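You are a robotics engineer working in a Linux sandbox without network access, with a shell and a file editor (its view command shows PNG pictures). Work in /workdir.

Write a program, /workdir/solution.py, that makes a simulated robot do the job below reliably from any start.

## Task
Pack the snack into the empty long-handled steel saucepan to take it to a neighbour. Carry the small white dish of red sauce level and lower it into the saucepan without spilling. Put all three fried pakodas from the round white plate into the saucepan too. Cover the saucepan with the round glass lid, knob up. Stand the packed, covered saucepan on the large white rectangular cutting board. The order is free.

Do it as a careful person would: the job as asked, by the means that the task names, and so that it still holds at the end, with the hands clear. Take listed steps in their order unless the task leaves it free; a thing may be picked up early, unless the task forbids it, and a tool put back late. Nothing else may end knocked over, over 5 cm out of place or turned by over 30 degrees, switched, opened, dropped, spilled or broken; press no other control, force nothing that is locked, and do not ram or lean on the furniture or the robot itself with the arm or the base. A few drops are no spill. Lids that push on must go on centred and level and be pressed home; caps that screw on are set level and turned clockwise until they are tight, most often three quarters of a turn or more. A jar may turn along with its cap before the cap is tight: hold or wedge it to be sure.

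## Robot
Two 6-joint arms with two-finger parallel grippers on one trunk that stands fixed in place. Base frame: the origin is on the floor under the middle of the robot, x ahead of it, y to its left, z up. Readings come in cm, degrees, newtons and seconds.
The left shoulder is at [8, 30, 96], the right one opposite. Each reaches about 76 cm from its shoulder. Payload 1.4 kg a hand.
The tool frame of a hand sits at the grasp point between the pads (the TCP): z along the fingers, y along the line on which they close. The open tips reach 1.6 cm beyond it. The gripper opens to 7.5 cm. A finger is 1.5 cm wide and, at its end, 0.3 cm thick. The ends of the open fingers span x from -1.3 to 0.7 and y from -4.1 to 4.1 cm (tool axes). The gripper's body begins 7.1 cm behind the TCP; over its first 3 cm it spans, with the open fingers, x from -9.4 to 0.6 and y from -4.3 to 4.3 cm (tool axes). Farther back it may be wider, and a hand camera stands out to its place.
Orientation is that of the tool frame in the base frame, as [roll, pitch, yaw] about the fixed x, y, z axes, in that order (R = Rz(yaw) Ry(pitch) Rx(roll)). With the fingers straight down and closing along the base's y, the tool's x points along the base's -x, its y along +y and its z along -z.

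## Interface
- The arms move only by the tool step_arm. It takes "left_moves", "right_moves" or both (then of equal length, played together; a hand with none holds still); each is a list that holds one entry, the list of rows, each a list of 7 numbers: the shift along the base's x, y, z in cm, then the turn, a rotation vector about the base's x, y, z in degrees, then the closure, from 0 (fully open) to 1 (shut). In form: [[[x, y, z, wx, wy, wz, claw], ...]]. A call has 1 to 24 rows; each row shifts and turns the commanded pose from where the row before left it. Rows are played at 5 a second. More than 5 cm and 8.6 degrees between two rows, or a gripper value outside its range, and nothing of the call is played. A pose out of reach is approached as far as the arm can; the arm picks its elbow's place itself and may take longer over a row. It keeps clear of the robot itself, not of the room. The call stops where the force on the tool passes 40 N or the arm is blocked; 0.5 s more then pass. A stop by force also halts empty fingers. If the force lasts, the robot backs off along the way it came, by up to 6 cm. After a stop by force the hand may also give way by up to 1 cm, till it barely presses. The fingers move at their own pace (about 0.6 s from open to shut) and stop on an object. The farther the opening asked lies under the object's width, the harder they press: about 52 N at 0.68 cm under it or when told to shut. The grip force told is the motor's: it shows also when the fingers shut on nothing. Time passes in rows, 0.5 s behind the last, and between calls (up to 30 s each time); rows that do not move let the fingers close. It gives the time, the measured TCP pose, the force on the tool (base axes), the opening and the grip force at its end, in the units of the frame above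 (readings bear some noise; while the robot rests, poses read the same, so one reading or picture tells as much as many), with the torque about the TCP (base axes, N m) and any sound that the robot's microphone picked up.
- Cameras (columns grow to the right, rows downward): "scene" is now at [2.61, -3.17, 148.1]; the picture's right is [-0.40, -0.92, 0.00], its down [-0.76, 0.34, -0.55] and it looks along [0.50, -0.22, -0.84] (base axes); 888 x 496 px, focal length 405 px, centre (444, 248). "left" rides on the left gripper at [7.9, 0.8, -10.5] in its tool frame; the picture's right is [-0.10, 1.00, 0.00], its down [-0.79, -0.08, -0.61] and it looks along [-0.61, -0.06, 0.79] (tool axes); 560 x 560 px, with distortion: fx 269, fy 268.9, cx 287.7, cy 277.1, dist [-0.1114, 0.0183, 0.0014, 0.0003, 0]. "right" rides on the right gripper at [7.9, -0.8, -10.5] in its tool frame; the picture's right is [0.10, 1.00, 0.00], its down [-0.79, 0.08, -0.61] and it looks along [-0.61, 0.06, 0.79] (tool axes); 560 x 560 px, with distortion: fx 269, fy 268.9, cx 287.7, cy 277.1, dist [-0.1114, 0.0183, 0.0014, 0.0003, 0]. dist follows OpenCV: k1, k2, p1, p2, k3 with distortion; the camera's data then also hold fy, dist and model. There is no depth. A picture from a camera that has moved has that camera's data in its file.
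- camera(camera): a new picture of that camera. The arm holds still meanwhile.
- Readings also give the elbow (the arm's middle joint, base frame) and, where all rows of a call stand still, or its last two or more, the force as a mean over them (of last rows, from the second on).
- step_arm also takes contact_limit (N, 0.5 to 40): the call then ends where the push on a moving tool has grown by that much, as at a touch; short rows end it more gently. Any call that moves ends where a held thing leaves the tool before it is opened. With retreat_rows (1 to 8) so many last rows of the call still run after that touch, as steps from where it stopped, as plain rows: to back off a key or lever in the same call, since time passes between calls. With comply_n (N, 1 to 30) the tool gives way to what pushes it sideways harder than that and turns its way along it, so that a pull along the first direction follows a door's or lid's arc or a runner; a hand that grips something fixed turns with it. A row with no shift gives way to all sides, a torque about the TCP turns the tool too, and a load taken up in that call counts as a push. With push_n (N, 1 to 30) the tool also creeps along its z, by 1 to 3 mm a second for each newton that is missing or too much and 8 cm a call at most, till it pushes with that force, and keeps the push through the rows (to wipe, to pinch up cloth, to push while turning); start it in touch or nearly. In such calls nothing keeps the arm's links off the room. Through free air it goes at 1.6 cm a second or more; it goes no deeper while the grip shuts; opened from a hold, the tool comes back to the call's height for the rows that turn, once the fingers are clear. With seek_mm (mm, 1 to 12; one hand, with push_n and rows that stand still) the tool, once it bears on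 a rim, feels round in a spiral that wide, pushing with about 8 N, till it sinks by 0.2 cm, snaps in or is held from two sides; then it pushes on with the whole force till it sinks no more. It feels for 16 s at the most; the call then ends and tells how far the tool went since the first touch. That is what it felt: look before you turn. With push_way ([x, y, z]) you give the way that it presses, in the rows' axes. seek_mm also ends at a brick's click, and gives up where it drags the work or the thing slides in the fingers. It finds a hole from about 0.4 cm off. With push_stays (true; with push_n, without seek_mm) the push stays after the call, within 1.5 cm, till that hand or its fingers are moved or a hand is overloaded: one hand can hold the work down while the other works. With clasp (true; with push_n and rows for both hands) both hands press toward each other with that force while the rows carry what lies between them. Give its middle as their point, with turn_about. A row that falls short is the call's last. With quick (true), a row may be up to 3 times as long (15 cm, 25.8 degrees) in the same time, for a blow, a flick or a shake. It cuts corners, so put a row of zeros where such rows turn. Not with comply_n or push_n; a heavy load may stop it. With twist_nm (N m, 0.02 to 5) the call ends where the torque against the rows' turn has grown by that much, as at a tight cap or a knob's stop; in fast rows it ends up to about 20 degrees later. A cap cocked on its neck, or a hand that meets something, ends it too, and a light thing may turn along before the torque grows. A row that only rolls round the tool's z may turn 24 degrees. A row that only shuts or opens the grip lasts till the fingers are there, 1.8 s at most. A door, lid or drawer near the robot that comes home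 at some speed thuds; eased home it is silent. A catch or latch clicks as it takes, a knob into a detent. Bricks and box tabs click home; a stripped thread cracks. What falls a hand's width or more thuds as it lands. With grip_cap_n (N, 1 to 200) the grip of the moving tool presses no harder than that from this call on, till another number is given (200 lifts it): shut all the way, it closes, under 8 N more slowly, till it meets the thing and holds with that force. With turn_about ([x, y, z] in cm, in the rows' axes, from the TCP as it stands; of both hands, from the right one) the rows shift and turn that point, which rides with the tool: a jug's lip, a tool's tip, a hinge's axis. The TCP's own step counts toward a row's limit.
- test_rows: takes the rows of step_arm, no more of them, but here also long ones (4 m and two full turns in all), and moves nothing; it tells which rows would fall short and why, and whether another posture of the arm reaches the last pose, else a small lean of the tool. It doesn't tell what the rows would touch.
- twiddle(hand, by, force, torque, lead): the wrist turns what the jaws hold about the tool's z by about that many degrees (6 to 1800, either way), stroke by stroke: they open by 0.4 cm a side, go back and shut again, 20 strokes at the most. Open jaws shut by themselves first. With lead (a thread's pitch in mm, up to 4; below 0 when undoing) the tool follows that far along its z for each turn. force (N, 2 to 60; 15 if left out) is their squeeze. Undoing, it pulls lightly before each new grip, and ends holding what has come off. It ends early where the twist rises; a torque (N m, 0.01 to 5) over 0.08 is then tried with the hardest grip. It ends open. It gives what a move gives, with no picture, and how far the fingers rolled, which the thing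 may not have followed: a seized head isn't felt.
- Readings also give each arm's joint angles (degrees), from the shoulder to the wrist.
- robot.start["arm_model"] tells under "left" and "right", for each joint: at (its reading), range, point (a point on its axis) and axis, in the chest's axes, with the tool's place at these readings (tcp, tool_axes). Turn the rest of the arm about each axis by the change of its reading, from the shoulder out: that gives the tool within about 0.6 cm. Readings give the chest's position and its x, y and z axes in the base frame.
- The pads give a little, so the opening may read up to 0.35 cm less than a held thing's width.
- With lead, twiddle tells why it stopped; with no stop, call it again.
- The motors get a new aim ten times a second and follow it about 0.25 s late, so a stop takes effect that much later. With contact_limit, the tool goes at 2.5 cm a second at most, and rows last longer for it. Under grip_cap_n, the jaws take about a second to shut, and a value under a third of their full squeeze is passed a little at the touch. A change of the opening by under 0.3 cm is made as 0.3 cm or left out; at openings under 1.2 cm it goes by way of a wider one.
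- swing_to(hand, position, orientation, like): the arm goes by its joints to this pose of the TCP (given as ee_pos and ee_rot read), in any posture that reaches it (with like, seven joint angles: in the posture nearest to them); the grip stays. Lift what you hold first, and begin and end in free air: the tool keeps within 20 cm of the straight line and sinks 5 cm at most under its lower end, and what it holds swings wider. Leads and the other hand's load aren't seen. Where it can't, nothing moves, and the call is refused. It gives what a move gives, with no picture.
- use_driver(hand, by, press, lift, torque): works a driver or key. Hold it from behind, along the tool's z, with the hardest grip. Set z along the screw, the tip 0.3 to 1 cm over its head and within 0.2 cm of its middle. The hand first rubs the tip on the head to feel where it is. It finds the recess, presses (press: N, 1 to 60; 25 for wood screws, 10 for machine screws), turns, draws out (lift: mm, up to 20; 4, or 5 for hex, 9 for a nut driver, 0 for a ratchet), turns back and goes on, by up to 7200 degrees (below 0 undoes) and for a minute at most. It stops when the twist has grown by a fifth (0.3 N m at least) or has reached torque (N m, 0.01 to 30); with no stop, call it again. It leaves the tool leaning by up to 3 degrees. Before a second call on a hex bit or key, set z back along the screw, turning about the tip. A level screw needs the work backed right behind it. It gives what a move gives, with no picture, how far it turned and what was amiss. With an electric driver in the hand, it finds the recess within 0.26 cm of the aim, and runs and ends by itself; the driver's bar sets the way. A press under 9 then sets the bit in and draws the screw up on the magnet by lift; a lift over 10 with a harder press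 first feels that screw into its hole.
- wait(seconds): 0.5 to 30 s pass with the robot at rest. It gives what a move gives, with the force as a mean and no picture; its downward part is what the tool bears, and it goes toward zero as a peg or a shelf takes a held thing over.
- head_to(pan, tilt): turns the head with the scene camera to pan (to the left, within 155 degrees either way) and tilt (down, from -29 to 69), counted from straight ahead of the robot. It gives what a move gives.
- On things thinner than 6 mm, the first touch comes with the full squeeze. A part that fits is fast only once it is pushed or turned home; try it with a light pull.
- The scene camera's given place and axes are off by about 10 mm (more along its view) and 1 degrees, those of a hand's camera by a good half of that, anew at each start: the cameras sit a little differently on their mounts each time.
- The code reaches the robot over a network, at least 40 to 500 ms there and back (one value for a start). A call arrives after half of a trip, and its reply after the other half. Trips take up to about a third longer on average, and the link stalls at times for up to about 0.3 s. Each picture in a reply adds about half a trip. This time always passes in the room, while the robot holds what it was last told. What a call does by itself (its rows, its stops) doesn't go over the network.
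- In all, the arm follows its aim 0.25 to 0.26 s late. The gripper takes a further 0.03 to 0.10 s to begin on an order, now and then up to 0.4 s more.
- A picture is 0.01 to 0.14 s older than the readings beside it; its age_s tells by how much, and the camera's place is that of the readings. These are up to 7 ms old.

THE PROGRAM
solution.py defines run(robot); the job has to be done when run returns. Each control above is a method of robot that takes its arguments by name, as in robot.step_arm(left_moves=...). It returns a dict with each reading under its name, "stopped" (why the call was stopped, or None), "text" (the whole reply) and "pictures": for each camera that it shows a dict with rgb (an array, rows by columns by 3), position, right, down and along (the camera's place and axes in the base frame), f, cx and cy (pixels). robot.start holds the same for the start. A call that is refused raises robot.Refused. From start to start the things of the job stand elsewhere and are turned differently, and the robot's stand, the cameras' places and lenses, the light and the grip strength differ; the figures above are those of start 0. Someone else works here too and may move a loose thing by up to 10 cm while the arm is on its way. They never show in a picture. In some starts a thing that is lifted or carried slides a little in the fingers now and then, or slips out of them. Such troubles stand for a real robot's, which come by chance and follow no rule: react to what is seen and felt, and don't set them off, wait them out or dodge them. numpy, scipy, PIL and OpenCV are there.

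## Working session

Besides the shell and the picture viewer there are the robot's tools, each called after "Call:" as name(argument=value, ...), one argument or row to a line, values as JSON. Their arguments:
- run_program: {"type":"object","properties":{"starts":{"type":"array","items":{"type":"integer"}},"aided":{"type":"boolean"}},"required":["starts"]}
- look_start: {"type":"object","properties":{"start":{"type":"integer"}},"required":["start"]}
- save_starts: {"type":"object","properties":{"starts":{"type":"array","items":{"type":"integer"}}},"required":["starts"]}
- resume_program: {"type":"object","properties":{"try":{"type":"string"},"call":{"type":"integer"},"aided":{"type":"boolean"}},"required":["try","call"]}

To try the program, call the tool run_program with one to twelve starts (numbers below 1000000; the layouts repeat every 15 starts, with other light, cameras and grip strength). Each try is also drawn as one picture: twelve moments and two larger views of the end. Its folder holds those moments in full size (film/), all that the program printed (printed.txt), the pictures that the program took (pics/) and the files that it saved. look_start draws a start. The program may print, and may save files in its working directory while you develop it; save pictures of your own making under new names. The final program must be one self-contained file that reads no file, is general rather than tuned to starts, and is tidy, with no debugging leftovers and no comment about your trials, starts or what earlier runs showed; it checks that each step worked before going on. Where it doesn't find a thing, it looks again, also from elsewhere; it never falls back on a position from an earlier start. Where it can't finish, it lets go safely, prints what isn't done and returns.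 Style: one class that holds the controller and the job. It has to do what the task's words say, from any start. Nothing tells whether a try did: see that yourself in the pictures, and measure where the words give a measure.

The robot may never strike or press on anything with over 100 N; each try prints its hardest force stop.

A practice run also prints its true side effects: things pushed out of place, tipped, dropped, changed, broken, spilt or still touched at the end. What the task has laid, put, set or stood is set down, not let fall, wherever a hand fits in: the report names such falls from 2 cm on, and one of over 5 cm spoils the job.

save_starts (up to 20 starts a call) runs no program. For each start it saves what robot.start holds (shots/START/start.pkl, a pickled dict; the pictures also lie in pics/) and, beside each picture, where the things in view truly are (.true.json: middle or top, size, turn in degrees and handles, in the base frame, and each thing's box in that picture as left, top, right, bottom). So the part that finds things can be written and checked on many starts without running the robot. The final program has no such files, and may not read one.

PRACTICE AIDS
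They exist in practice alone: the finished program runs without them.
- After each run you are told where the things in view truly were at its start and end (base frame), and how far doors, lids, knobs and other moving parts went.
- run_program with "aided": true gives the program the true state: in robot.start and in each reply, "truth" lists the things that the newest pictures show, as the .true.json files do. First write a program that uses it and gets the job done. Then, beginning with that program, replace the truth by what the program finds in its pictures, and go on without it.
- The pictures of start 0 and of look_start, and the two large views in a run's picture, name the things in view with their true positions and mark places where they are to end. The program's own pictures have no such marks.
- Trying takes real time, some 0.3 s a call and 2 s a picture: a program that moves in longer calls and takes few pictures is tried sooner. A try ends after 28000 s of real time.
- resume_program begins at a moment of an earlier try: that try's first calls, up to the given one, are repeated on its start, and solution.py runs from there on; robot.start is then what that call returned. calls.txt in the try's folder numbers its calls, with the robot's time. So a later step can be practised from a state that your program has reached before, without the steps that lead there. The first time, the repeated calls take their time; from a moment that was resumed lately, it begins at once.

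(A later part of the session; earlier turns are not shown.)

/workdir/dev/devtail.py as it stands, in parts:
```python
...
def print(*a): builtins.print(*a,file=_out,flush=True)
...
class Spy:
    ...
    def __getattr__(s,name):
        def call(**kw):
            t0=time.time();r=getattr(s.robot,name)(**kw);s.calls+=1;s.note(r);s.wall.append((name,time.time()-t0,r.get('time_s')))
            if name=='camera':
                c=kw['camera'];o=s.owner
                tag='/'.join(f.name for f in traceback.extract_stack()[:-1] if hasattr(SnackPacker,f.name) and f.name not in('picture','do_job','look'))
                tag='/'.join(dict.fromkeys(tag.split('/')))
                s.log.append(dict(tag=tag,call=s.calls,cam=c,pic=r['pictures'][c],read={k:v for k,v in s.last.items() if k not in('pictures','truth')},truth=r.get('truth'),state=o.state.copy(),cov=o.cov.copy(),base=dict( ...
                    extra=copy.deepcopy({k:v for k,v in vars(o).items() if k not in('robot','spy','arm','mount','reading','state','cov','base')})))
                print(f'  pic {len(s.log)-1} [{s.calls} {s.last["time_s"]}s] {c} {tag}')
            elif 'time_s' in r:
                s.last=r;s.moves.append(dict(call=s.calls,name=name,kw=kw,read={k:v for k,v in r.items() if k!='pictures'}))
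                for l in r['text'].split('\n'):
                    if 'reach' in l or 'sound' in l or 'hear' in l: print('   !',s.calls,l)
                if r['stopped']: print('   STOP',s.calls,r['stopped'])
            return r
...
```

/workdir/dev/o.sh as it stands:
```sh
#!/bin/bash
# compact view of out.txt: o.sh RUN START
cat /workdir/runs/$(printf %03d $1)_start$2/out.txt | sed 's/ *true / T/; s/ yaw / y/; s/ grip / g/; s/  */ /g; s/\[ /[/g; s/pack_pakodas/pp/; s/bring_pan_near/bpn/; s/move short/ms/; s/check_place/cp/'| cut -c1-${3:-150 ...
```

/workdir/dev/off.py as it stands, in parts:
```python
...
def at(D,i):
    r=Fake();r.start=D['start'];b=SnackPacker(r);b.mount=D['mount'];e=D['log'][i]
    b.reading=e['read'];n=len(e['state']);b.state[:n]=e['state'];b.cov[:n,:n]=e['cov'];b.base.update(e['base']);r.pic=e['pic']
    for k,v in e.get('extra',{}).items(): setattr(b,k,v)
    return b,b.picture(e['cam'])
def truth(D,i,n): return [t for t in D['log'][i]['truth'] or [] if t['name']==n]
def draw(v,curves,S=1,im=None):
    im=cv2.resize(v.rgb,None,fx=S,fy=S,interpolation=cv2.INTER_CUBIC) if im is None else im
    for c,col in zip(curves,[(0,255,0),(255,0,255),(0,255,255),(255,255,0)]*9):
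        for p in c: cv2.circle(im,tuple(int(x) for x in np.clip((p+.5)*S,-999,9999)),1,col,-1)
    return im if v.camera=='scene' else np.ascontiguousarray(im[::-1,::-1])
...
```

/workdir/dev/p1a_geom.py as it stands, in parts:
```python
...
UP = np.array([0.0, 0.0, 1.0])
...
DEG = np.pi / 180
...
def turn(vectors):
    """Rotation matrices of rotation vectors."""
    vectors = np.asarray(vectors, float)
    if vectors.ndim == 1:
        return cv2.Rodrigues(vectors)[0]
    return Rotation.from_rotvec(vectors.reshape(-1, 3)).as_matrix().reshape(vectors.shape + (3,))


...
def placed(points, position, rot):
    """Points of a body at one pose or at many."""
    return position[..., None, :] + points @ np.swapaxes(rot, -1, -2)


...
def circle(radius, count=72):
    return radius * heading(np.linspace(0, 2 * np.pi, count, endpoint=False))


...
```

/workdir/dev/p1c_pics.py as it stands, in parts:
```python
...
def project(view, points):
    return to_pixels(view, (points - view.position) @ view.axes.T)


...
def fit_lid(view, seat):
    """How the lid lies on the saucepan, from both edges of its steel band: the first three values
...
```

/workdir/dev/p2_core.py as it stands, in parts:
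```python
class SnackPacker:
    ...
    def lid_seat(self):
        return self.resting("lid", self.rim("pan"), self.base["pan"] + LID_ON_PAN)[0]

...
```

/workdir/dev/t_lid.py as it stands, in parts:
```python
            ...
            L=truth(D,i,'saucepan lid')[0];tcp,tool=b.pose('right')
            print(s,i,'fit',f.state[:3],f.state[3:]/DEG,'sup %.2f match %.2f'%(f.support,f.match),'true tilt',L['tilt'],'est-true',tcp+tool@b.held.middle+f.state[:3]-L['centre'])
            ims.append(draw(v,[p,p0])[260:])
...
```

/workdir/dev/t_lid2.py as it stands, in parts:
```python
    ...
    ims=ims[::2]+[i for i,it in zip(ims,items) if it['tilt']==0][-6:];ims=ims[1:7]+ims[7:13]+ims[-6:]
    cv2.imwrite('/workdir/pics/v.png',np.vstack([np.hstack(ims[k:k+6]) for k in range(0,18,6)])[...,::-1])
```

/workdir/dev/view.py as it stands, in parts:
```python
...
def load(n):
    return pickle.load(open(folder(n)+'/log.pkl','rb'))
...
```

Call:
run_program(
  starts=[0,2,16,18,19,21,22,24,25,26,28,29],
  aided=true,
)

```text
start 0: the program ran to its end; ended at 447 s after 233 calls; force stops 0; side effects: none; picture: runs/014_start0/film.png
truly, at the start (base frame, cm): dip dish middle [62.0, 4.0, 88.5], turned -90.0 degrees; saucepan middle [37.2, -6.0, 91.9], turned 172.0 degrees; pakoda middle [49.0, 25.3, 88.9], turned -90.0 degrees; pakoda middle [49.0, 17.3, 88.8], turned -90.0 degrees; pakoda middle [55.5, 21.3, 88.9], turned -90.0 degrees; saucepan lid middle [45.6, -46.4, 89.9], turned -20.0 degrees; board top [72.0, -25.1, 88.1], turned -90.0 degrees; side plate middle [51.5, 21.3, 88.0], turned -90.0 degrees; top drawer middle [60.2, -17.0, 75.2], slid to 0.0 (shut 0.0, open 47.5); plastic board middle [72.0, -25.1, 87.5], turned -90.0 degrees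; second drawer middle [60.2, -17.0, 61.4], slid to 0.0 (shut 0.0, open 47.5)
truly, at the end (base frame, cm): dip dish middle [69.8, -34.4, 90.1], turned -14.0 degrees; saucepan middle [62.2, -42.5, 93.0], turned -119.0 degrees; pakoda middle [65.5, -29.3, 89.9], turned -87.0 degrees; pakoda middle [62.7, -38.4, 89.8], turned -123.0 degrees; pakoda middle [67.0, -40.4, 89.8], turned -81.0 degrees; saucepan lid middle [65.7, -35.1, 100.0], turned 6.0 degrees; board top [72.0, -25.1, 88.1], turned -90.0 degrees
truly, parts that move: top drawer slides from 0 (shut) to 475 (open) mm: 0 at the start, 0 to 0 on the way, 0 at the end; second drawer slides from 0 (shut) to 475 (open) mm: 0 at the start, 0 to 0 on the way, 0 at the end; kitchen scale tare button slides from 0 (shut) to 2 (open) mm: -0 at the start, -0 to -0 on the way, -0 at the end

start 2: the program ran to its end; ended at 453 s after 212 calls; force stops 0; side effects: none; picture: runs/014_start2/film.png
truly, at the start (base frame, cm): dip dish middle [67.0, 9.0, 88.5], turned -90.0 degrees; saucepan middle [48.5, -5.3, 91.9], turned -101.0 degrees; pakoda middle [54.0, 30.3, 88.9], turned -90.0 degrees; pakoda middle [54.0, 22.3, 88.8], turned -90.0 degrees; pakoda middle [60.5, 26.3, 88.9], turned -90.0 degrees; saucepan lid middle [51.0, -45.1, 89.9], turned -86.0 degrees; board top [77.0, -20.1, 88.1], turned -90.0 degrees; side plate middle [56.5, 26.3, 88.0], turned -90.0 degrees; top drawer middle [65.2, -12.0, 75.2], slid to 0.0 (shut 0.0, open 47.5); plastic board middle [77.0, -20.1, 87.5], turned -90.0 degrees; second drawer middle [65.2, -12.0, 61.4], slid to 0.0 (shut 0.0, open 47.5)
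truly, at the end (base frame, cm): dip dish middle [74.9, -29.7, 90.1], turned -119.0 degrees; saucepan middle [72.3, -39.6, 93.0], turned -88.0 degrees; pakoda middle [69.0, -34.8, 89.9], turned -80.0 degrees; pakoda middle [71.7, -36.9, 89.9], turned -110.0 degrees; pakoda middle [76.2, -35.3, 89.8], turned -5.0 degrees; saucepan lid middle [72.1, -31.4, 99.6], turned -46.0 degrees; board top [77.0, -20.1, 88.1], turned -90.0 degrees
truly, parts that move: top drawer slides from 0 (shut) to 475 (open) mm: 0 at the start, 0 to 0 on the way, 0 at the end; second drawer slides from 0 (shut) to 475 (open) mm: 0 at the start, 0 to 0 on the way, 0 at the end; kitchen scale tare button slides from 0 (shut) to 2 (open) mm: -0 at the start, -0 to -0 on the way, -0 at the end

start 16: the program ran to its end; ended at 552 s after 275 calls; force stops 0; side effects: none; picture: runs/014_start16/film.png
truly, at the start (base frame, cm): dip dish middle [62.0, -1.0, 88.5], turned -90.0 degrees; saucepan middle [37.7, -16.5, 91.9], turned -175.0 degrees; pakoda middle [49.0, 20.3, 88.9], turned -90.0 degrees; pakoda middle [49.0, 12.3, 88.8], turned -90.0 degrees; pakoda middle [55.5, 16.3, 88.9], turned -90.0 degrees; saucepan lid middle [44.5, -49.5, 89.9], turned 65.0 degrees; board top [72.0, -30.1, 88.1], turned -90.0 degrees; side plate middle [51.5, 16.3, 88.0], turned -90.0 degrees; top drawer middle [60.2, -22.0, 75.2], slid to 0.0 (shut 0.0, open 47.5); second drawer middle [60.2, -22.0, 61.4], slid to 0.0 (shut 0.0, open 47.5); plastic board middle [72.0, -30.1, 87.5], turned -90.0 degrees
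truly, at the end (base frame, cm): dip dish middle [68.4, -38.1, 90.1], turned -48.0 degrees; saucepan middle [60.9, -42.6, 93.0], turned -128.0 degrees; pakoda middle [64.6, -30.0, 89.7], turned -103.0 degrees; pakoda middle [69.0, -30.9, 89.8], turned 86.0 degrees; pakoda middle [71.9, -33.6, 89.8], turned -79.0 degrees; saucepan lid middle [66.1, -36.1, 99.7], turned 83.0 degrees; board top [72.0, -30.1, 88.1], turned -90.0 degrees
truly, parts that move: top drawer slides from 0 (shut) to 475 (open) mm: 0 at the start, 0 to 0 on the way, 0 at the end; second drawer slides from 0 (shut) to 475 (open) mm: 0 at the start, 0 to 0 on the way, 0 at the end; kitchen scale tare button slides from 0 (shut) to 2 (open) mm: -0 at the start, -0 to -0 on the way, -0 at the end

start 18: the program ran to its end; ended at 486 s after 257 calls; force stops 0; side effects: none; picture: runs/014_start18/film.png
truly, at the start (base frame, cm): dip dish middle [62.0, 4.0, 88.5], turned -90.0 degrees; saucepan middle [36.6, -9.9, 91.9], turned -163.0 degrees; pakoda middle [49.0, 25.3, 88.9], turned -90.0 degrees; pakoda middle [49.0, 17.3, 88.8], turned -90.0 degrees; pakoda middle [55.5, 21.3, 88.9], turned -90.0 degrees; saucepan lid middle [44.2, -48.5, 89.9], turned 84.0 degrees; board top [72.0, -25.1, 88.1], turned -90.0 degrees; side plate middle [51.5, 21.3, 88.0], turned -90.0 degrees; top drawer middle [60.2, -17.0, 75.2], slid to 0.0 (shut 0.0, open 47.5); plastic board middle [72.0, -25.1, 87.5], turned -90.0 degrees; second drawer middle [60.2, -17.0, 61.4], slid to 0.0 (shut 0.0, open 47.5)
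truly, at the end (base frame, cm): dip dish middle [64.8, -38.5, 90.1], turned -142.0 degrees; saucepan middle [65.5, -27.9, 93.0], turned 98.0 degrees; pakoda middle [70.2, -34.6, 89.9], turned -112.0 degrees; pakoda middle [68.1, -30.2, 89.8], turned 172.0 degrees; pakoda middle [67.3, -33.7, 90.2], turned -170.0 degrees; saucepan lid middle [66.8, -36.2, 99.6], turned 96.0 degrees; board top [72.0, -25.1, 88.1], turned -90.0 degrees
truly, parts that move: top drawer slides from 0 (shut) to 475 (open) mm: 0 at the start, 0 to 0 on the way, 0 at the end; second drawer slides from 0 (shut) to 475 (open) mm: 0 at the start, 0 to 0 on the way, 0 at the end; kitchen scale tare button slides from 0 (shut) to 2 (open) mm: -0 at the start, -0 to -0 on the way, -0 at the end

start 19: the program ran to its end; ended at 508 s after 267 calls; force stops 0; side effects: none; picture: runs/014_start19/film.png
truly, at the start (base frame, cm): dip dish middle [57.0, -1.0, 88.5], turned -90.0 degrees; saucepan middle [50.3, -10.0, 91.9], turned 0.0 degrees; pakoda middle [44.0, 20.3, 88.9], turned -90.0 degrees; pakoda middle [44.0, 12.3, 88.8], turned -90.0 degrees; pakoda middle [50.5, 16.3, 88.9], turned -90.0 degrees; saucepan lid middle [39.6, -44.8, 89.9], turned 26.0 degrees; board top [67.0, -30.1, 88.1], turned -90.0 degrees; side plate middle [46.5, 16.3, 88.0], turned -90.0 degrees
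truly, at the end (base frame, cm): dip dish middle [59.8, -41.8, 90.1], turned -147.0 degrees; saucepan middle [65.4, -47.9, 93.0], turned -67.0 degrees; pakoda middle [63.2, -36.1, 89.9], turned -133.0 degrees; pakoda middle [67.4, -39.2, 89.8], turned 75.0 degrees; pakoda middle [65.8, -43.5, 89.8], turned -111.0 degrees; saucepan lid middle [62.1, -40.4, 99.6], turned 53.0 degrees; board top [67.0, -30.1, 88.1], turned -90.0 degrees
truly, parts that move: top drawer slides from 0 (shut) to 475 (open) mm: 0 at the start, 0 to 0 on the way, 0 at the end; kitchen scale tare button slides from 0 (shut) to 2 (open) mm: -0 at the start, -0 to -0 on the way, -0 at the end; second drawer slides from 0 (shut) to 475 (open) mm: 0 at the start, 0 to 0 on the way, 0 at the end

start 21: the program ran to its end; ended at 484 s after 226 calls; force stops 0; side effects: none; picture: runs/014_start21/film.png
truly, at the start (base frame, cm): dip dish middle [57.0, -1.0, 88.5], turned -90.0 degrees; saucepan middle [50.3, -10.0, 91.9], turned 0.0 degrees; pakoda middle [44.0, 20.3, 88.9], turned -90.0 degrees; pakoda middle [44.0, 12.3, 88.8], turned -90.0 degrees; pakoda middle [50.5, 16.3, 88.9], turned -90.0 degrees; saucepan lid middle [41.7, -55.3, 89.9], turned 13.0 degrees; board top [67.0, -30.1, 88.1], turned -90.0 degrees; side plate middle [46.5, 16.3, 88.0], turned -90.0 degrees; top drawer middle [55.2, -22.0, 75.2], slid to 0.0 (shut 0.0, open 47.5); plastic board middle [67.0, -30.1, 87.5], turned -90.0 degrees; second drawer middle [55.2, -22.0, 61.4], slid to 0.0 (shut 0.0, open 47.5)
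truly, at the end (base frame, cm): dip dish middle [59.9, -43.6, 90.1], turned -151.0 degrees; saucepan middle [65.8, -48.6, 93.0], turned -62.0 degrees; pakoda middle [61.5, -35.2, 89.9], turned -97.0 degrees; pakoda middle [63.4, -38.0, 89.8], turned 171.0 degrees; pakoda middle [66.9, -41.8, 89.8], turned -127.0 degrees; saucepan lid middle [61.8, -41.4, 99.6], turned 21.0 degrees; board top [67.0, -30.1, 88.1], turned -90.0 degrees
truly, parts that move: top drawer slides from 0 (shut) to 475 (open) mm: 0 at the start, 0 to 0 on the way, 0 at the end; second drawer slides from 0 (shut) to 475 (open) mm: 0 at the start, 0 to 0 on the way, 0 at the end; kitchen scale tare button slides from 0 (shut) to 2 (open) mm: -0 at the start, -0 to -0 on the way, -0 at the end

start 22: the program ran to its end; ended at 472 s after 253 calls; force stops 0; side effects: none; picture: runs/014_start22/film.png
truly, at the start (base frame, cm): dip dish middle [62.0, -1.0, 88.5], turned -90.0 degrees; saucepan middle [55.3, -10.0, 91.9], turned 0.0 degrees; pakoda middle [49.0, 20.3, 88.9], turned -90.0 degrees; pakoda middle [49.0, 12.3, 88.8], turned -90.0 degrees; pakoda middle [55.5, 16.3, 88.9], turned -90.0 degrees; saucepan lid middle [45.0, -50.6, 89.9], turned -109.0 degrees; board top [72.0, -30.1, 88.1], turned -90.0 degrees; side plate middle [51.5, 16.3, 88.0], turned -90.0 degrees; top drawer middle [60.2, -22.0, 75.2], slid to 0.0 (shut 0.0, open 47.5); second drawer middle [60.2, -22.0, 61.4], slid to 0.0 (shut 0.0, open 47.5); plastic board middle [72.0, -30.1, 87.5], turned -90.0 degrees
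truly, at the end (base frame, cm): dip dish middle [69.7, -35.0, 90.1], turned -122.0 degrees; saucepan middle [71.3, -42.7, 93.0], turned -55.0 degrees; pakoda middle [60.4, -37.0, 89.9], turned -58.0 degrees; pakoda middle [62.8, -34.6, 89.8], turned -146.0 degrees; pakoda middle [63.9, -39.3, 89.8], turned -136.0 degrees; saucepan lid middle [66.5, -35.9, 99.6], turned -75.0 degrees; board top [72.0, -30.1, 88.1], turned -90.0 degrees
truly, parts that move: top drawer slides from 0 (shut) to 475 (open) mm: 0 at the start, 0 to 0 on the way, 0 at the end; second drawer slides from 0 (shut) to 475 (open) mm: 0 at the start, 0 to 0 on the way, 0 at the end; kitchen scale tare button slides from 0 (shut) to 2 (open) mm: -0 at the start, -0 to -0 on the way, -0 at the end

start 24: the program ran to its end; ended at 458 s after 233 calls; force stops 0; side effects: none; picture: runs/014_start24/film.png
truly, at the start (base frame, cm): dip dish middle [62.0, 4.0, 88.5], turned -90.0 degrees; saucepan middle [38.2, -8.6, 91.9], turned 178.0 degrees; pakoda middle [49.0, 25.3, 88.9], turned -90.0 degrees; pakoda middle [49.0, 17.3, 88.8], turned -90.0 degrees; pakoda middle [55.5, 21.3, 88.9], turned -90.0 degrees; saucepan lid middle [45.6, -34.1, 89.9], turned -104.0 degrees; board top [72.0, -25.1, 88.1], turned -90.0 degrees; side plate middle [51.5, 21.3, 88.0], turned -90.0 degrees; top drawer middle [60.2, -17.0, 75.2], slid to 0.0 (shut 0.0, open 47.5); plastic board middle [72.0, -25.1, 87.5], turned -90.0 degrees; second drawer middle [60.2, -17.0, 61.4], slid to 0.0 (shut 0.0, open 47.5)
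truly, at the end (base frame, cm): dip dish middle [69.9, -35.0, 90.1], turned -150.0 degrees; saucepan middle [61.7, -42.1, 93.0], turned -126.0 degrees; pakoda middle [64.0, -40.8, 89.9], turned -6.0 degrees; pakoda middle [62.4, -37.9, 89.8], turned -132.0 degrees; pakoda middle [67.5, -40.0, 89.8], turned -2.0 degrees; saucepan lid middle [66.7, -35.3, 99.6], turned -93.0 degrees; board top [72.0, -25.1, 88.1], turned -90.0 degrees
truly, parts that move: top drawer slides from 0 (shut) to 475 (open) mm: 0 at the start, 0 to 0 on the way, 0 at the end; second drawer slides from 0 (shut) to 475 (open) mm: 0 at the start, 0 to 0 on the way, 0 at the end; kitchen scale tare button slides from 0 (shut) to 2 (open) mm: -0 at the start, -0 to -0 on the way, -0 at the end

start 25: the program ran to its end; ended at 521 s after 267 calls; force stops 0; side effects: none; picture: runs/014_start25/film.png
truly, at the start (base frame, cm): dip dish middle [62.0, 9.0, 88.5], turned -90.0 degrees; saucepan middle [55.3, 0.0, 91.9], turned 0.0 degrees; pakoda middle [49.0, 30.3, 88.9], turned -90.0 degrees; pakoda middle [49.0, 22.3, 88.8], turned -90.0 degrees; pakoda middle [55.5, 26.3, 88.9], turned -90.0 degrees; saucepan lid middle [49.6, -51.8, 89.9], turned 106.0 degrees; board top [72.0, -20.1, 88.1], turned -90.0 degrees; side plate middle [51.5, 26.3, 88.0], turned -90.0 degrees; top drawer middle [60.2, -12.0, 75.2], slid to 0.0 (shut 0.0, open 47.5); plastic board middle [72.0, -20.1, 87.5], turned -90.0 degrees; second drawer middle [60.2, -12.0, 61.4], slid to 0.0 (shut 0.0, open 47.5)
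truly, at the end (base frame, cm): dip dish middle [69.2, -31.7, 90.1], turned -138.0 degrees; saucepan middle [71.8, -39.4, 93.0], turned -50.0 degrees; pakoda middle [61.7, -33.1, 89.9], turned -89.0 degrees; pakoda middle [63.2, -36.5, 89.8], turned -130.0 degrees; pakoda middle [66.5, -37.6, 89.8], turned -42.0 degrees; saucepan lid middle [66.4, -33.2, 99.6], turned 135.0 degrees; board top [72.0, -20.1, 88.1], turned -90.0 degrees
truly, parts that move: top drawer slides from 0 (shut) to 475 (open) mm: 0 at the start, 0 to 0 on the way, 0 at the end; second drawer slides from 0 (shut) to 475 (open) mm: 0 at the start, 0 to 0 on the way, 0 at the end; kitchen scale tare button slides from 0 (shut) to 2 (open) mm: -0 at the start, -0 to -0 on the way, -0 at the end

start 26: the program ran to its end; ended at 453 s after 218 calls; force stops 0; side effects: none; picture: runs/014_start26/film.png
truly, at the start (base frame, cm): dip dish middle [62.0, 14.0, 88.5], turned -90.0 degrees; saucepan middle [55.3, 5.0, 91.9], turned 0.0 degrees; pakoda middle [49.0, 35.3, 88.9], turned -90.0 degrees; pakoda middle [49.0, 27.3, 88.8], turned -90.0 degrees; pakoda middle [55.5, 31.3, 88.9], turned -90.0 degrees; saucepan lid middle [48.5, -41.4, 89.9], turned 2.0 degrees; board top [72.0, -15.1, 88.1], turned -90.0 degrees; side plate middle [51.5, 31.3, 88.0], turned -90.0 degrees; top drawer middle [60.2, -7.0, 75.2], slid to 0.0 (shut 0.0, open 47.5); plastic board middle [72.0, -15.1, 87.5], turned -90.0 degrees
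truly, at the end (base frame, cm): dip dish middle [71.8, -23.3, 90.1], turned -84.0 degrees; saucepan middle [72.3, -28.9, 93.0], turned -72.0 degrees; pakoda middle [69.0, -16.0, 89.9], turned 13.0 degrees; pakoda middle [64.5, -17.9, 89.8], turned 146.0 degrees; pakoda middle [65.3, -23.3, 89.8], turned -45.0 degrees; saucepan lid middle [69.6, -21.1, 99.6], turned 19.0 degrees; side plate middle [51.5, 31.3, 88.0], turned -90.0 degrees
truly, parts that move: top drawer slides from 0 (shut) to 475 (open) mm: 0 at the start, 0 to 0 on the way, 0 at the end; kitchen scale tare button slides from 0 (shut) to 2 (open) mm: -0 at the start, -0 to -0 on the way, -0 at the end; second drawer slides from 0 (shut) to 475 (open) mm: 0 at the start, 0 to 0 on the way, 0 at the end; third drawer slides from 0 (shut) to 475 (open) mm: 0 at the start, 0 to 0 on the way, 0 at the end

start 28: the program ran to its end; ended at 638 s after 272 calls; force stops 0; side effects: dip dish was let fall 4 cm into its place; picture: runs/014_start28/film.png
truly, at the start (base frame, cm): dip dish middle [68.6, 12.2, 88.5], turned -48.0 degrees; saucepan middle [38.4, -2.9, 91.9], turned 176.0 degrees; pakoda middle [49.0, 30.3, 88.9], turned -90.0 degrees; pakoda middle [49.0, 22.3, 88.8], turned -90.0 degrees; pakoda middle [55.5, 26.3, 88.9], turned -90.0 degrees; saucepan lid middle [45.6, -38.3, 89.9], turned 161.0 degrees; board top [72.0, -20.1, 88.1], turned -90.0 degrees; side plate middle [51.5, 26.3, 88.0], turned -90.0 degrees; top drawer middle [60.2, -12.0, 75.2], slid to 0.0 (shut 0.0, open 47.5); plastic board middle [72.0, -20.1, 87.5], turned -90.0 degrees; second drawer middle [60.2, -12.0, 61.4], slid to 0.0 (shut 0.0, open 47.5)
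truly, at the end (base frame, cm): dip dish middle [64.0, 19.7, 88.5], turned -28.0 degrees; saucepan middle [38.0, -4.1, 91.9], turned -152.0 degrees; pakoda middle [40.3, -0.2, 88.8], turned -84.0 degrees; pakoda middle [42.2, -4.4, 88.7], turned -126.0 degrees; pakoda middle [47.3, -5.5, 88.7], turned -31.0 degrees; saucepan lid middle [45.6, -38.3, 89.9], turned 161.0 degrees; board top [72.0, -20.1, 88.1], turned -90.0 degrees; side plate middle [51.4, 26.4, 88.0], turned -90.0 degrees
truly, parts that move: top drawer slides from 0 (shut) to 475 (open) mm: 0 at the start, 0 to 0 on the way, 0 at the end; second drawer slides from 0 (shut) to 475 (open) mm: 0 at the start, 0 to 0 on the way, 0 at the end; kitchen scale tare button slides from 0 (shut) to 2 (open) mm: -0 at the start, -0 to -0 on the way, -0 at the end; tap lever turns from 0 (shut) to 40 (open) degrees: 0 at the start, 0 to 0 on the way, 0 at the end

start 29: the program ran to its end; ended at 531 s after 258 calls; force stops 0; side effects: pakoda was dropped, not set down; dip dish was let fall 4 cm into its place; pakoda was let fall 19 cm into its place; picture: runs/014_start29/film.png
truly, at the start (base frame, cm): dip dish middle [70.8, 15.4, 88.5], turned 86.0 degrees; saucepan middle [37.5, -2.9, 91.9], turned 150.0 degrees; pakoda middle [49.0, 30.3, 88.9], turned -90.0 degrees; pakoda middle [49.0, 22.3, 88.8], turned -90.0 degrees; pakoda middle [55.5, 26.3, 88.9], turned -90.0 degrees; saucepan lid middle [44.7, -33.7, 89.9], turned 84.0 degrees; board top [72.0, -20.1, 88.1], turned -90.0 degrees; side plate middle [51.5, 26.3, 88.0], turned -90.0 degrees; top drawer middle [60.2, -12.0, 75.2], slid to 0.0 (shut 0.0, open 47.5); plastic board middle [72.0, -20.1, 87.5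], turned -90.0 degrees; second drawer middle [60.2, -12.0, 61.4], slid to 0.0 (shut 0.0, open 47.5)
truly, at the end (base frame, cm): dip dish middle [63.3, 19.8, 88.8], turned 90.0 degrees; saucepan middle [36.8, -4.4, 91.9], turned -160.0 degrees; pakoda middle [46.8, -5.7, 88.4], turned -173.0 degrees; pakoda middle [41.3, -4.9, 88.7], turned -128.0 degrees; saucepan lid middle [44.7, -33.7, 89.9], turned 84.0 degrees; board top [72.0, -20.1, 88.1], turned -90.0 degrees; side plate middle [51.4, 26.4, 88.0], turned -90.0 degrees
truly, parts that move: top drawer slides from 0 (shut) to 475 (open) mm: 0 at the start, 0 to 0 on the way, 0 at the end; second drawer slides from 0 (shut) to 475 (open) mm: 0 at the start, 0 to 0 on the way, 0 at the end; kitchen scale tare button slides from 0 (shut) to 2 (open) mm: -0 at the start, -0 to -0 on the way, -0 at the end; tap lever turns from 0 (shut) to 40 (open) degrees: 0 at the start, 0 to 0 on the way, 0 at the end
```

```bash
cd /workdir/dev; cat > sum.sh <<'E'
#!/bin/bash
for d in /workdir/runs/$(printf %03d $1)_start*; do s=${d##*start}; echo "#$s $(grep -E '^END' $d/out.txt | cut -c1-50) | $(grep -E '^(The job|Not done)' $d/out.txt | cut -c1-60)"; grep -E "Setback|COVER|Error|STOP" $d/out.txt | sed 's/  */ /g; s/stopped in row//' | cut -c1-${2:-120} | uniq -c | sed 's/  */ /g' | head -${3:-9}; done
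E
chmod +x sum.sh; ./sum.sh 14
```

```text
#0 END 447.4 calls 233 pics 65 cpu 62.48527421800001 | The job is done.
 3 COVER None tilt [0. 0. 0.] base 8.6 off [ 0.41 -0.29 0.05]
 1 Setback: the lid isn't where it was
 1 Setback: there is no way to carry the lid to its place
 1 COVER [ 64.93 -34.59 98.42] tilt [0. 0. 0.] base 9.26704958540349 off [-0.59 0.61 0.72]
#16 END 551.8 calls 275 pics 72 cpu 69.402524849 | The job is done.
 1 STOP 66 6 (left hand): the held thing left the tool; the commanded pose is now the measured one
 1 Setback: the pakoda slipped out of the fingers
 1 STOP 107 5 (left hand): the held thing left the tool; the commanded pose is now the measured one
 1 Setback: the pakoda slipped out of the fingers
 3 COVER None tilt [0. 0. 0.] base 8.6 off [ 0.03 -0.05 0.05]
 1 Setback: the lid isn't where it was
 1 Setback: there is no way to carry the lid to its place
 1 COVER [ 66.33 -36.77 97.88] tilt [-0. -0. 0.] base 8.875503254109274 off [-0.37 0.48 0.33]
#18 END 486.1 calls 257 pics 72 cpu 75.88458073400001 | The job is done.
 1 Setback: the hand met something on its way to the pan
 3 COVER None tilt [0. 0. 0.] base 8.6 off [0.31 0.16 0.05]
 2 Setback: the lid isn't where it was
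 1 COVER [ 66. -36.6 97.9] tilt [-0. -0. 0.] base 8.77831348474053 off [-0.15 0.3 0.23]
#19 END 489.6 calls 267 pics 83 cpu 83.604718606 | Not done: covering the saucepan
 1 STOP 90 5 (left hand): the held thing left the tool; the commanded pose is now the measured one
 1 Setback: the pakoda slipped out of the fingers
 3 COVER None tilt [0. 0. 0.] base 8.6 off [ 0.09 -0.21 0.05]
 2 Setback: the lid isn't where it was
 13 Setback: the right hand can't get at the lid
#2 END 452.6 calls 212 pics 59 cpu 55.278820378 | The job is done.
 1 STOP 167 4 (right hand): the arm was blocked; the commanded pose is now the measured one
 3 COVER None tilt [0. 0. 0.] base 8.6 off [0.33 0.08 0.05]
 1 Setback: the lid isn't where it was
 1 Setback: the right hand can't get at the lid
 1 COVER [ 71.62 -31.42 97.74] tilt [-0. 0. 0.] base 8.6 off [-0.25 0.25 0.05]
#21 END 483.6 calls 226 pics 63 cpu 71.36154013 | The job is done.
 3 COVER None tilt [0. 0. 0.] base 8.6 off [ 0.07 -0.03 0.05]
 2 Setback: the lid isn't where it was
 1 COVER [ 62.65 -40.76 97.57] tilt [-0. -0. 0.] base 8.641856354639973 off [-0.07 0.19 0.09]
#22 END 472.1 calls 253 pics 72 cpu 71.238049794 | The job is done.
 1 STOP 88 4 (left hand): the held thing left the tool; the commanded pose is now the measured one
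 1 Setback: the pakoda slipped out of the fingers
 1 STOP 203 4 (right hand): the arm was blocked; the commanded pose is now the measured one
 3 COVER None tilt [0. 0. 0.] base 8.6 off [ 0.23 -0.22 0.05]
 2 Setback: the lid isn't where it was
 1 COVER [ 66.2 -35.04 98.03] tilt [-0. -0. 0.] base 8.897967437683244 off [0.05 0.09 0.35]
#24 END 458.1 calls 233 pics 64 cpu 57.113622272 | The job is done.
 3 COVER None tilt [0. 0. 0.] base 8.6 off [ 0.14 -0.23 0.05]
 1 Setback: the lid isn't where it was
 1 Setback: there is no way to carry the lid to its place
 1 COVER [ 65.86 -35.7 97.77] tilt [-0. 0. 0.] base 8.63105319593633 off [-0.19 0.27 0.08]
#25 END 500.5 calls 267 pics 79 cpu 74.875022586 | Not done: covering the saucepan
 1 Setback: the fingers missed the pakoda
 3 COVER None tilt [0. 0. 0.] base 8.6 off [ 0.25 -0.1 0.05]
 1 Setback: the lid isn't where it was
 1 Setback: there is no way to carry the lid to its place
 13 Setback: the right hand can't get at the lid
#26 END 452.6 calls 218 pics 59 cpu 61.763245143999995 | The job is done.
 1 STOP 50 8 (right hand): the arm was blocked; the commanded pose is now the measured one
 1 STOP 93 7 (left hand): the held thing left the tool; the commanded pose is now the measured one
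 1 Setback: the pakoda slipped out of the fingers
 1 STOP 110 4 (left hand): the held thing left the tool; the commanded pose is now the measured one
 1 Setback: the pakoda slipped out of the fingers
 1 STOP 175 7 (right hand): the arm was blocked; the commanded pose is now the measured one
 1 STOP 181 4 (right hand): the arm was blocked; the commanded pose is now the measured one
 1 COVER [ 68.61 -21.65 97.85] tilt [-0. -0. 0.] base 8.6 off [0.04 0.06 0.05]
#28 END 638.0 calls 272 pics 97 cpu 117.66692392600001 | Not done: lowering the dish into the saucepan; standing the 
 1 STOP 143 10 (left hand): the held thing left the tool; the commanded pose is now the measured one
 1 Setback: the dish slipped out of the fingers
 1 Setback: the fingers missed the dish
 14 Setback: the dish isn't where it was
#29 END 531.2 calls 258 pics 95 cpu 104.22861042999999 | Not done: lowering the dish into the saucepan; standing the 
 1 STOP 64 6 (left hand): the held thing left the tool; the commanded pose is now the measured one
 1 Setback: the pakoda slipped out of the fingers
 1 STOP 103 4 (left hand): the held thing left the tool; the commanded pose is now the measured one
 1 Setback: the pakoda slipped out of the fingers
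 1 STOP 152 10 (left hand): the held thing left the tool; the commanded pose is now the measured one
 1 Setback: the dish slipped out of the fingers
 13 Setback: the dish isn't where it was
```

```bash
cd /workdir/dev; cat > t_cov.py <<'E'
from off import *
ims=[]
for s in eval(sys.argv[2]):
    D=pickle.load(open(f'/workdir/runs/{int(sys.argv[1]):03d}_start{s}/log.pkl','rb'));n=0
    for i,e in enumerate(D['log']):
        if e['cam']=='right' and e['tag'].startswith('cover') and 'look_at' in e['tag'] and e['base']['lid']>7:
            b,v=at(D,i);seat=b.lid_seat();f=fit_lid(v,seat);L=truth(D,i,'saucepan lid');n+=1
            band=np.vstack([circle(9.0,60),circle(7.9,60)[::-1]+0.1*UP])
            p=project(v,placed(band,seat+f.state[:3],turn(np.r_[f.state[3:],0])))
            print(s,i,'eye',v.position-seat,'true tilt',L and L[0]['tilt'],'fit',f.state[:3],f.state[3:]/DEG,'sup %.2f match %.2f'%(f.support,f.match))
            if n<=4:
                im=v.rgb.copy();im[v.hidden]=im[v.hidden]//2+np.array([60,0,0],np.uint8);im=draw(v,[p[::2]],1,im);c=559-project(v,seat).astype(int)
                im=np.pad(im,((200,200),(200,200),(0,0)))[c[1]+50:c[1]+350,c[0]+50:c[0]+350].copy();cv2.putText(im,f'{s}:{i}',(3,14),0,0.5,(0,255,0),1);ims.append(im)
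ims=ims[:18];ims+=[ims[0]*0]*(-len(ims)%6)
cv2.imwrite('/workdir/pics/v.png',np.vstack([np.hstack(ims[k:k+6]) for k in range(0,len(ims),6)])[...,::-1])
E
python3 t_cov.py 14 0,2,19,22,26
```

```text
Traceback (most recent call last):
  File "/workdir/dev/t_cov.py", line 14, in <module>
    ims=ims[:18];ims+=[ims[0]*0]*(-len(ims)%6)
                       ~~~^^^
IndexError: list index out of range
```

View /workdir/pics/v.png

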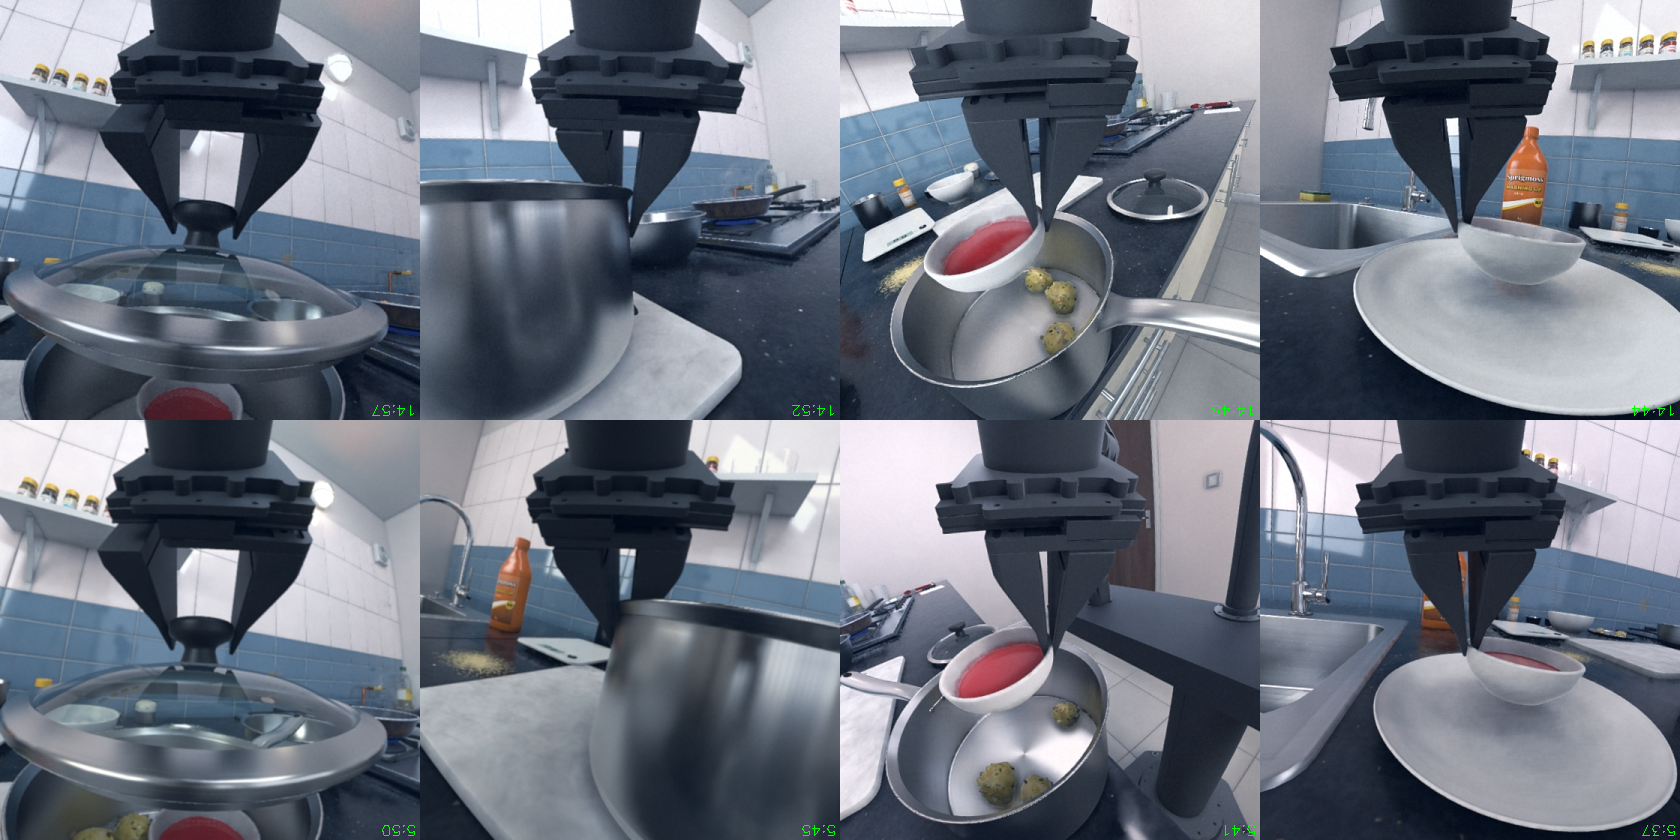

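```bash
cd /workdir/dev; sed -i "s/e\['tag'\].startswith('cover')/'\/cover' in e['tag']/" t_cov.py; sed -i "s/f.name not in('picture','do_job','look')/f.name not in('picture','do_job','look','attempt')/" devtail.py; sed -i "s/'\/cover' in e/'cover' in e/" t_cov.py; python3 t_cov.py 14 0,2,19,22,26; ./o.sh 14 0 130 | awk '/== set_down lid/{f=1} f' | head -42
```

```text
0 59 eye [-24.67   4.97  13.03] true tilt 3 fit [2.05 1.79 0.99] [ 2.88 -0.66] sup 0.25 match 0.25
0 60 eye [-24.42  -4.22  11.8 ] true tilt 3 fit [-0.38 -1.88  0.18] [-10.43   8.41] sup 0.26 match 0.26
0 61 eye [-25.13  -0.23  12.09] true tilt 3 fit [-0.82 -0.72  0.16] [-11.84   8.25] sup 0.29 match 0.29
0 64 eye [-19.75   7.18   9.96] true tilt 3 fit [-0.59  0.61  0.67] [0.93 2.46] sup 0.71 match 0.71
2 53 eye [-30.27  -5.52  15.82] true tilt 0 fit [0.33 3.81 0.11] [ 1.7  -8.35] sup 0.25 match 0.25
2 54 eye [-30.01  -6.49  14.73] true tilt 0 fit [-0.75  0.61  0.37] [0.66 3.64] sup 0.23 match 0.23
2 55 eye [-30.56  -1.24  14.46] true tilt 0 fit [ 1.17 -0.1   0.39] [ 2.33 -3.35] sup 0.26 match 0.27
2 58 eye [-30.96  -1.29  14.51] true tilt 0 fit [-0.25  0.25 -0.09] [-0.27  0.45] sup 0.77 match 0.77
19 62 eye [-19.6    7.54  10.48] true tilt 0 fit [-2.2  -3.38  0.3 ] [-3.62  0.97] sup 0.38 match 0.38
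19 63 eye [-20.44  -1.02   9.21] true tilt 0 fit [2.71 2.49 0.61] [-0.03  2.98] sup 0.23 match 0.25
19 64 eye [-18.77   9.07  10.22] true tilt 0 fit [-2.11 -3.42  0.44] [-3.29  1.33] sup 0.31 match 0.32
22 62 eye [-25.45  -3.76  13.29] true tilt 0 fit [-0.21 -0.21  1.2 ] [-1.73 -1.67] sup 0.24 match 0.24
22 63 eye [-24.7   -5.1   11.83] true tilt 0 fit [-1.03 -0.76  0.41] [-4.69  5.43] sup 0.25 match 0.25
22 64 eye [-28.92   9.88  14.31] true tilt 0 fit [ 1.64 -0.59  0.43] [-1.31 -9.16] sup 0.27 match 0.27
22 71 eye [-20.07   7.5   10.07] true tilt 0 fit [0.05 0.09 0.3 ] [-0.04 -0.01] sup 0.72 match 0.76
26 58 eye [-24.55  -5.66  12.55] true tilt 0 fit [ 0.04  0.06 -0.01] [-0.32 -0.3 ] sup 0.77 match 0.77
== set_down lid ('pan',)
[214 406.5s] ms 0.37 rot 0.6 right [64.8 -39.23 105.66] gap 3.84 g44.3 F [-10.8, 0.6, -7.5]
 lid T[65. -39.1 102.9] y-1.0 tilt 7 [98.8, 107.0] 
 pic 58 [215 406.5s] scene attempt/cover/set_down/cp
 seen pan T[68.72 -29.64 93. ] y-123.0 tilt 0 [88.1, 97.8] err [-0.87 0.29]
[217 411.4s] ms 0.12 rot 0.4 right [67.66 -29.1 104.12] gap 3.84 g44.9 F [2.4, -0.8, -1.1]
 lid T[68. -29. 101.3] y-1.0 tilt 8 [97.0, 105.5] 
[219 414.9s] landed 0.87 [0.3 -0.29 0.87] right [67.92 -29.43 102.89] gap 3.84 g45.2 F [-0.6, -1.2, -0.8]
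 lid T[68. -29.1 100.1] y-2.0 tilt 3 [96.6, 103.7] 
[220 416.4s] gap (6.64,) right [67.55 -29.42 102.6 ] gap 6.65 g0.0 F [-3.82, -1.16, -2.27]
 let go lid T[68.4 -29.3 99.6] y-2.0 tilt 0 [96.7, 102.5] err [-0.06 -0.28]
 pic 59 [223 422.6s] right attempt/cover/look_at
 COVER None tilt [0. 0. 0.] base 8.6 off [0.41 -0.29 0.05]
 lid T[65.7 -35.1 100. ] y6.0 tilt 3 [96.4, 103.5] err [2.64 5.52]
 pan T[66.22 -35.24 93. ] y-119.0 tilt 0 [88.1, 97.8] err [1.71 5.95]
 pic 60 [225 426.2s] right attempt/cover/look_at
 COVER None tilt [0. 0. 0.] base 8.6 off [0.41 -0.29 0.05]
 lid T[65.7 -35.1 100. ] y6.0 tilt 3 [96.4, 103.5] err [2.64 5.52]
 pan T[66.22 -35.24 93. ] y-119.0 tilt 0 [88.1, 97.8] err [1.71 5.95]
 pic 61 [227 430.1s] right attempt/cover/look_at
 COVER None tilt [0. 0. 0.] base 8.6 off [0.41 -0.29 0.05]
 lid T[65.7 -35.1 100. ] y6.0 tilt 3 [96.4, 103.5] err [2.64 5.52]
 pan T[66.22 -35.24 93. ] y-119.0 tilt 0 [88.1, 97.8] err [1.71 5.95]
Setback: the lid isn't where it was
 pic 62 [229 434.9s] scene attempt/recover/survey
 seen board T[72. -25.1 87.5] y-90.0 tilt 0 [87.0, 88.1] (old) err [-0.64 0.25]
 seen plate T[51.6 21.3 88. ] y-90.0 tilt 0 [87.0, 89.0] (old) err [-1.04 0.04]
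 seen lid T[65.7 -35.1 100. ] y6.0 tilt 3 [96.4, 103.5] err [-0.1 -0.1]
 pakodas 0
 pakodas 0
Setback: there is no way to carry the lid to its place
 pic 63 [230 434.9s] scene attempt/recover/survey
 seen board T[72. -25.1 87.5] y-90.0 tilt 0 [87.0, 88.1] (old) err [-0.66 0.27]
 seen plate T[51.6 21.3 88. ] y-90.0 tilt 0 [87.0, 89.0] (old) err [-1.04 0.03]
 seen pan T[66.22 -35.24 93. ] y-119.0 tilt 0 [88.1, 97.8] err [-0.71 0.03]
 NOT SEEN lid T[65.7 -35.1 100. ] y6.0 tilt 3 [96.4, 103.5] err [-2.52 -6.03]
 NOT SEEN lid T[65.7 -35.1 100. ] y6.0 tilt 3 [96.4, 103.5] err [-2.52 -6.03]
 seen lid T[65.7 -35.1 100. ] y6.0 tilt 3 [96.4, 103.5] err [-0.1 -0.09]
 pakodas 0
 pakodas 0
 pic 64 [232 442.5s] right attempt/cover/look_at
 COVER [64.93 -34.59 98.42] tilt [0. 0. 0.] base 9.26704958540349 off [-0.59 0.61 0.72]
```

```bash
cd /workdir/dev; for s in 0 2 16 18 19 21 22 24 25 26; do ./o.sh 14 $s 130 | awk '/== set_down lid/{f=1} f' | head -10 | grep -E "seen pan|lid T|landed" | sed -E 's/y-?[0-9.]+ //; s/\[[0-9.]+, [0-9.]+\]//; s/right.*//; s/\[[0-9]+ [0-9.]+s\]//' | tr '\n' ' ' | sed 's/  */ /g'; echo; done; for s in 28 29; do ./o.sh 14 $s 130 | awk '/== take dish/{f=1} f' | head -24; done
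```

```text
 lid T[65. -39.1 102.9] tilt 7 seen pan T[68.72 -29.64 93. ] tilt 0 err [-0.87 0.29] lid T[68. -29. 101.3] tilt 8 landed 0.87 [0.3 -0.29 0.87] lid T[68. -29.1 100.1] tilt 3 
 lid T[70.9 -35.7 103.2] tilt 1 seen pan T[73.39 -25.52 93. ] tilt 0 err [-0.48 -0.32] lid T[73.1 -25.6 101.3] tilt 2 landed 0.19 [0.25 0.05 0.19] lid T[73.3 -25.4 99.6] tilt 0 
 lid T[65.6 -39.9 103.2] tilt 1 seen pan T[68.36 -30. 93. ] tilt 0 err [0.29 -0.86] lid T[68.4 -30. 101.4] tilt 1 landed 0.25 [-0. -0.07 0.25] lid T[68.4 -29.9 99.6] tilt 0 
 lid T[66.3 -39.8 103.1] tilt 1 seen pan T[69.31 -29.7 93. ] tilt 0 err [-0.78 -0.69] lid T[69.2 -29.7 101.1] tilt 1 landed 0.25 [0.25 0.15 0.25] lid T[69.6 -29.7 99.6] tilt 0 
 lid T[60.6 -45.3 103. ] tilt 1 seen pan T[64.36 -35.8 93. ] tilt 0 err [0.19 0.06] lid T[64.6 -35.9 101.5] tilt 0 landed 0.27 [0.02 -0.15 0.27] lid T[64.6 -35.8 99.6] tilt 0 
 lid T[61. -44.8 103.6] tilt 1 seen pan T[64.43 -35.15 93. ] tilt 0 err [1.04 0.43] lid T[64.5 -35.5 101.4] tilt 1 landed 0.07 [0.05 -0.04 0.07] lid T[64.6 -35.2 99.7] tilt 0 
 lid T[66.1 -39.1 103.2] tilt 0 seen pan T[68.93 -29.05 93. ] tilt 0 err [-0.72 0.46] lid T[68.7 -29.3 101. ] tilt 1 landed 0.62 [0.15 -0.19 0.62] lid T[68.9 -29.1 99.6] tilt 0 
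 lid T[65.9 -39.1 103.2] tilt 1 seen pan T[68.7 -29.36 93. ] tilt 0 err [-0.83 -0.66] lid T[68.6 -29.4 101.4] tilt 1 landed 0.12 [0.09 -0.2 0.12] lid T[68.8 -29.4 99.6] tilt 0 
 lid T[65.8 -36.6 103.3] tilt 3 seen pan T[68.26 -26.1 93. ] tilt 0 err [1.96 0.41] lid T[68.3 -26.4 101.3] tilt 2 landed 0.17 [0.2 -0.09 0.17] lid T[68.3 -26.2 99.6] tilt 0 
 lid T[67.9 -31.3 103.4] tilt 1 seen pan T[69.74 -21.01 93. ] tilt 0 err [-1.1 -0.96] lid T[69.5 -21.2 101.8] tilt 1 landed -0.17 [0.27 0.13 -0.17] lid T[69.8 -21. 99.7] tilt 0 
== take dish left
 pic 34 [127 273.7s] left attempt/pack_dish/take/look_at
 seen dish T[68.6 12.2 88.5] y-48.0 tilt 0 [87.0, 90.0] err [-0.21 0.53]
[131 280.8s] ms 0.25 rot 0.3 left [67.26 16.87 93.07] gap 2.16 g0.0 F [6.5, -0.5, 0.4]
 pic 35 [132 280.8s] left attempt/pack_dish/take/cp
 seen dish T[68.6 12.2 88.5] y-48.0 tilt 0 [87.0, 90.0] err [-0.26 0.22]
[136 287.4s] ms 0.41 rot 0.6 left [67.39 16.52 91.23] gap 2.16 g0.0 F [-4.6, 1.9, 0.4]
[137 289.1s] gap (0, 60) left [67.44 16.45 91.38] gap 0.18 g49.2 F [-6.81, 1.77, 0.22]
 pic 36 [138 289.1s] left attempt/pack_dish/take/lift
[141 295.0s] ms 0.72 rot 0.7 left [67.38 16.56 92.81] gap 0.16 g50.1 F [3.1, -0.6, -2.3]
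 dish T[68.5 12.3 89.6] y-47.0 tilt 6 [87.5, 91.6] 
 pic 37 [142 295.0s] left attempt/pack_dish/take/lift
== set_down dish ('plate',)
 STOP 143 stopped in row 10 (left hand): the held thing left the tool; the commanded pose is now the measured one
Setback: the dish slipped out of the fingers
 pic 38 [146 304.9s] scene attempt/recover/survey
 seen board T[72. -20.1 87.5] y-90.0 tilt 0 [87.0, 88.1] (old) err [0.08 0.64]
 seen plate T[51.4 26.4 88. ] y-90.0 tilt 0 [87.0, 89.0] err [-0.36 0.31]
 seen pan T[45.33 -0.2 91.9 ] y-152.0 tilt 0 [87.0, 96.7] err [-0.4 0.36]
 seen dish T[62.7 19. 88.8] y-22.0 tilt 7 [86.7, 90.9] err [0.41 0.62]
 seen lid T[45.6 -38.3 89.9] y161.0 tilt 0 [87.0, 92.8] err [0.14 0.48]
 pakodas 0
 pakodas 1 [47.3 -5.03 88.18] err [-0. 0.47]
== take dish left
== take dish left
 pic 39 [140 265.0s] left attempt/pack_dish/take/look_at
 seen dish T[70.8 15.4 88.5] y86.0 tilt 0 [87.0, 90.0] err [-0.72 0.4 ]
[142 268.6s] ms 0.10 rot 0.3 left [67.55 19.23 93.61] gap 2.19 g0.0 F [-8.6, 2.4, -1.3]
 pic 40 [143 268.6s] left attempt/pack_dish/take/cp
 seen dish T[70.8 15.4 88.5] y86.0 tilt 0 [87.0, 90.0] err [-0.72 0.35]
[147 274.7s] ms 0.18 rot 0.3 left [67.44 19.23 91.05] gap 2.19 g0.0 F [0.7, 0.1, -2.3]
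[148 276.2s] gap (0, 60) left [67.51 19.21 91.13] gap 0.35 g55.2 F [1.8, -0.24, -0.28]
 pic 41 [149 276.2s] left attempt/pack_dish/take/lift
[150 278.1s] ms 0.45 rot 0.8 left [67.16 19.31 93.28] gap 0.35 g55.0 F [-6.4, 1.2, -4.0]
 dish T[70.2 15.7 90.6] y84.0 tilt 1 [89.0, 92.2] 
 pic 42 [151 278.1s] left attempt/pack_dish/take/lift
== set_down dish ('plate',)
 STOP 152 stopped in row 10 (left hand): the held thing left the tool; the commanded pose is now the measured one
Setback: the dish slipped out of the fingers
 pic 43 [155 286.9s] scene attempt/recover/survey
 seen board T[72. -20.1 87.5] y-90.0 tilt 0 [87.0, 88.1] (old) err [0.11 0.63]
 seen plate T[51.4 26.4 88. ] y-90.0 tilt 0 [87.0, 89.0] err [-0.73 0.2 ]
 seen pan T[44.6 -1.56 91.9 ] y-160.0 tilt 0 [87.0, 96.7] err [-0.49 0.15]
 seen dish T[63.3 19.8 88.8] y90.0 tilt 7 [86.6, 91.0] err [-0.19 0.32]
 seen lid T[44.7 -33.7 89.9] y84.0 tilt 0 [87.0, 92.8] err [0.26 0.11]
 pakodas 0
 pakodas 1 [47.18 -5.64 88.52] err [0.38 0.06]
== take dish left
```

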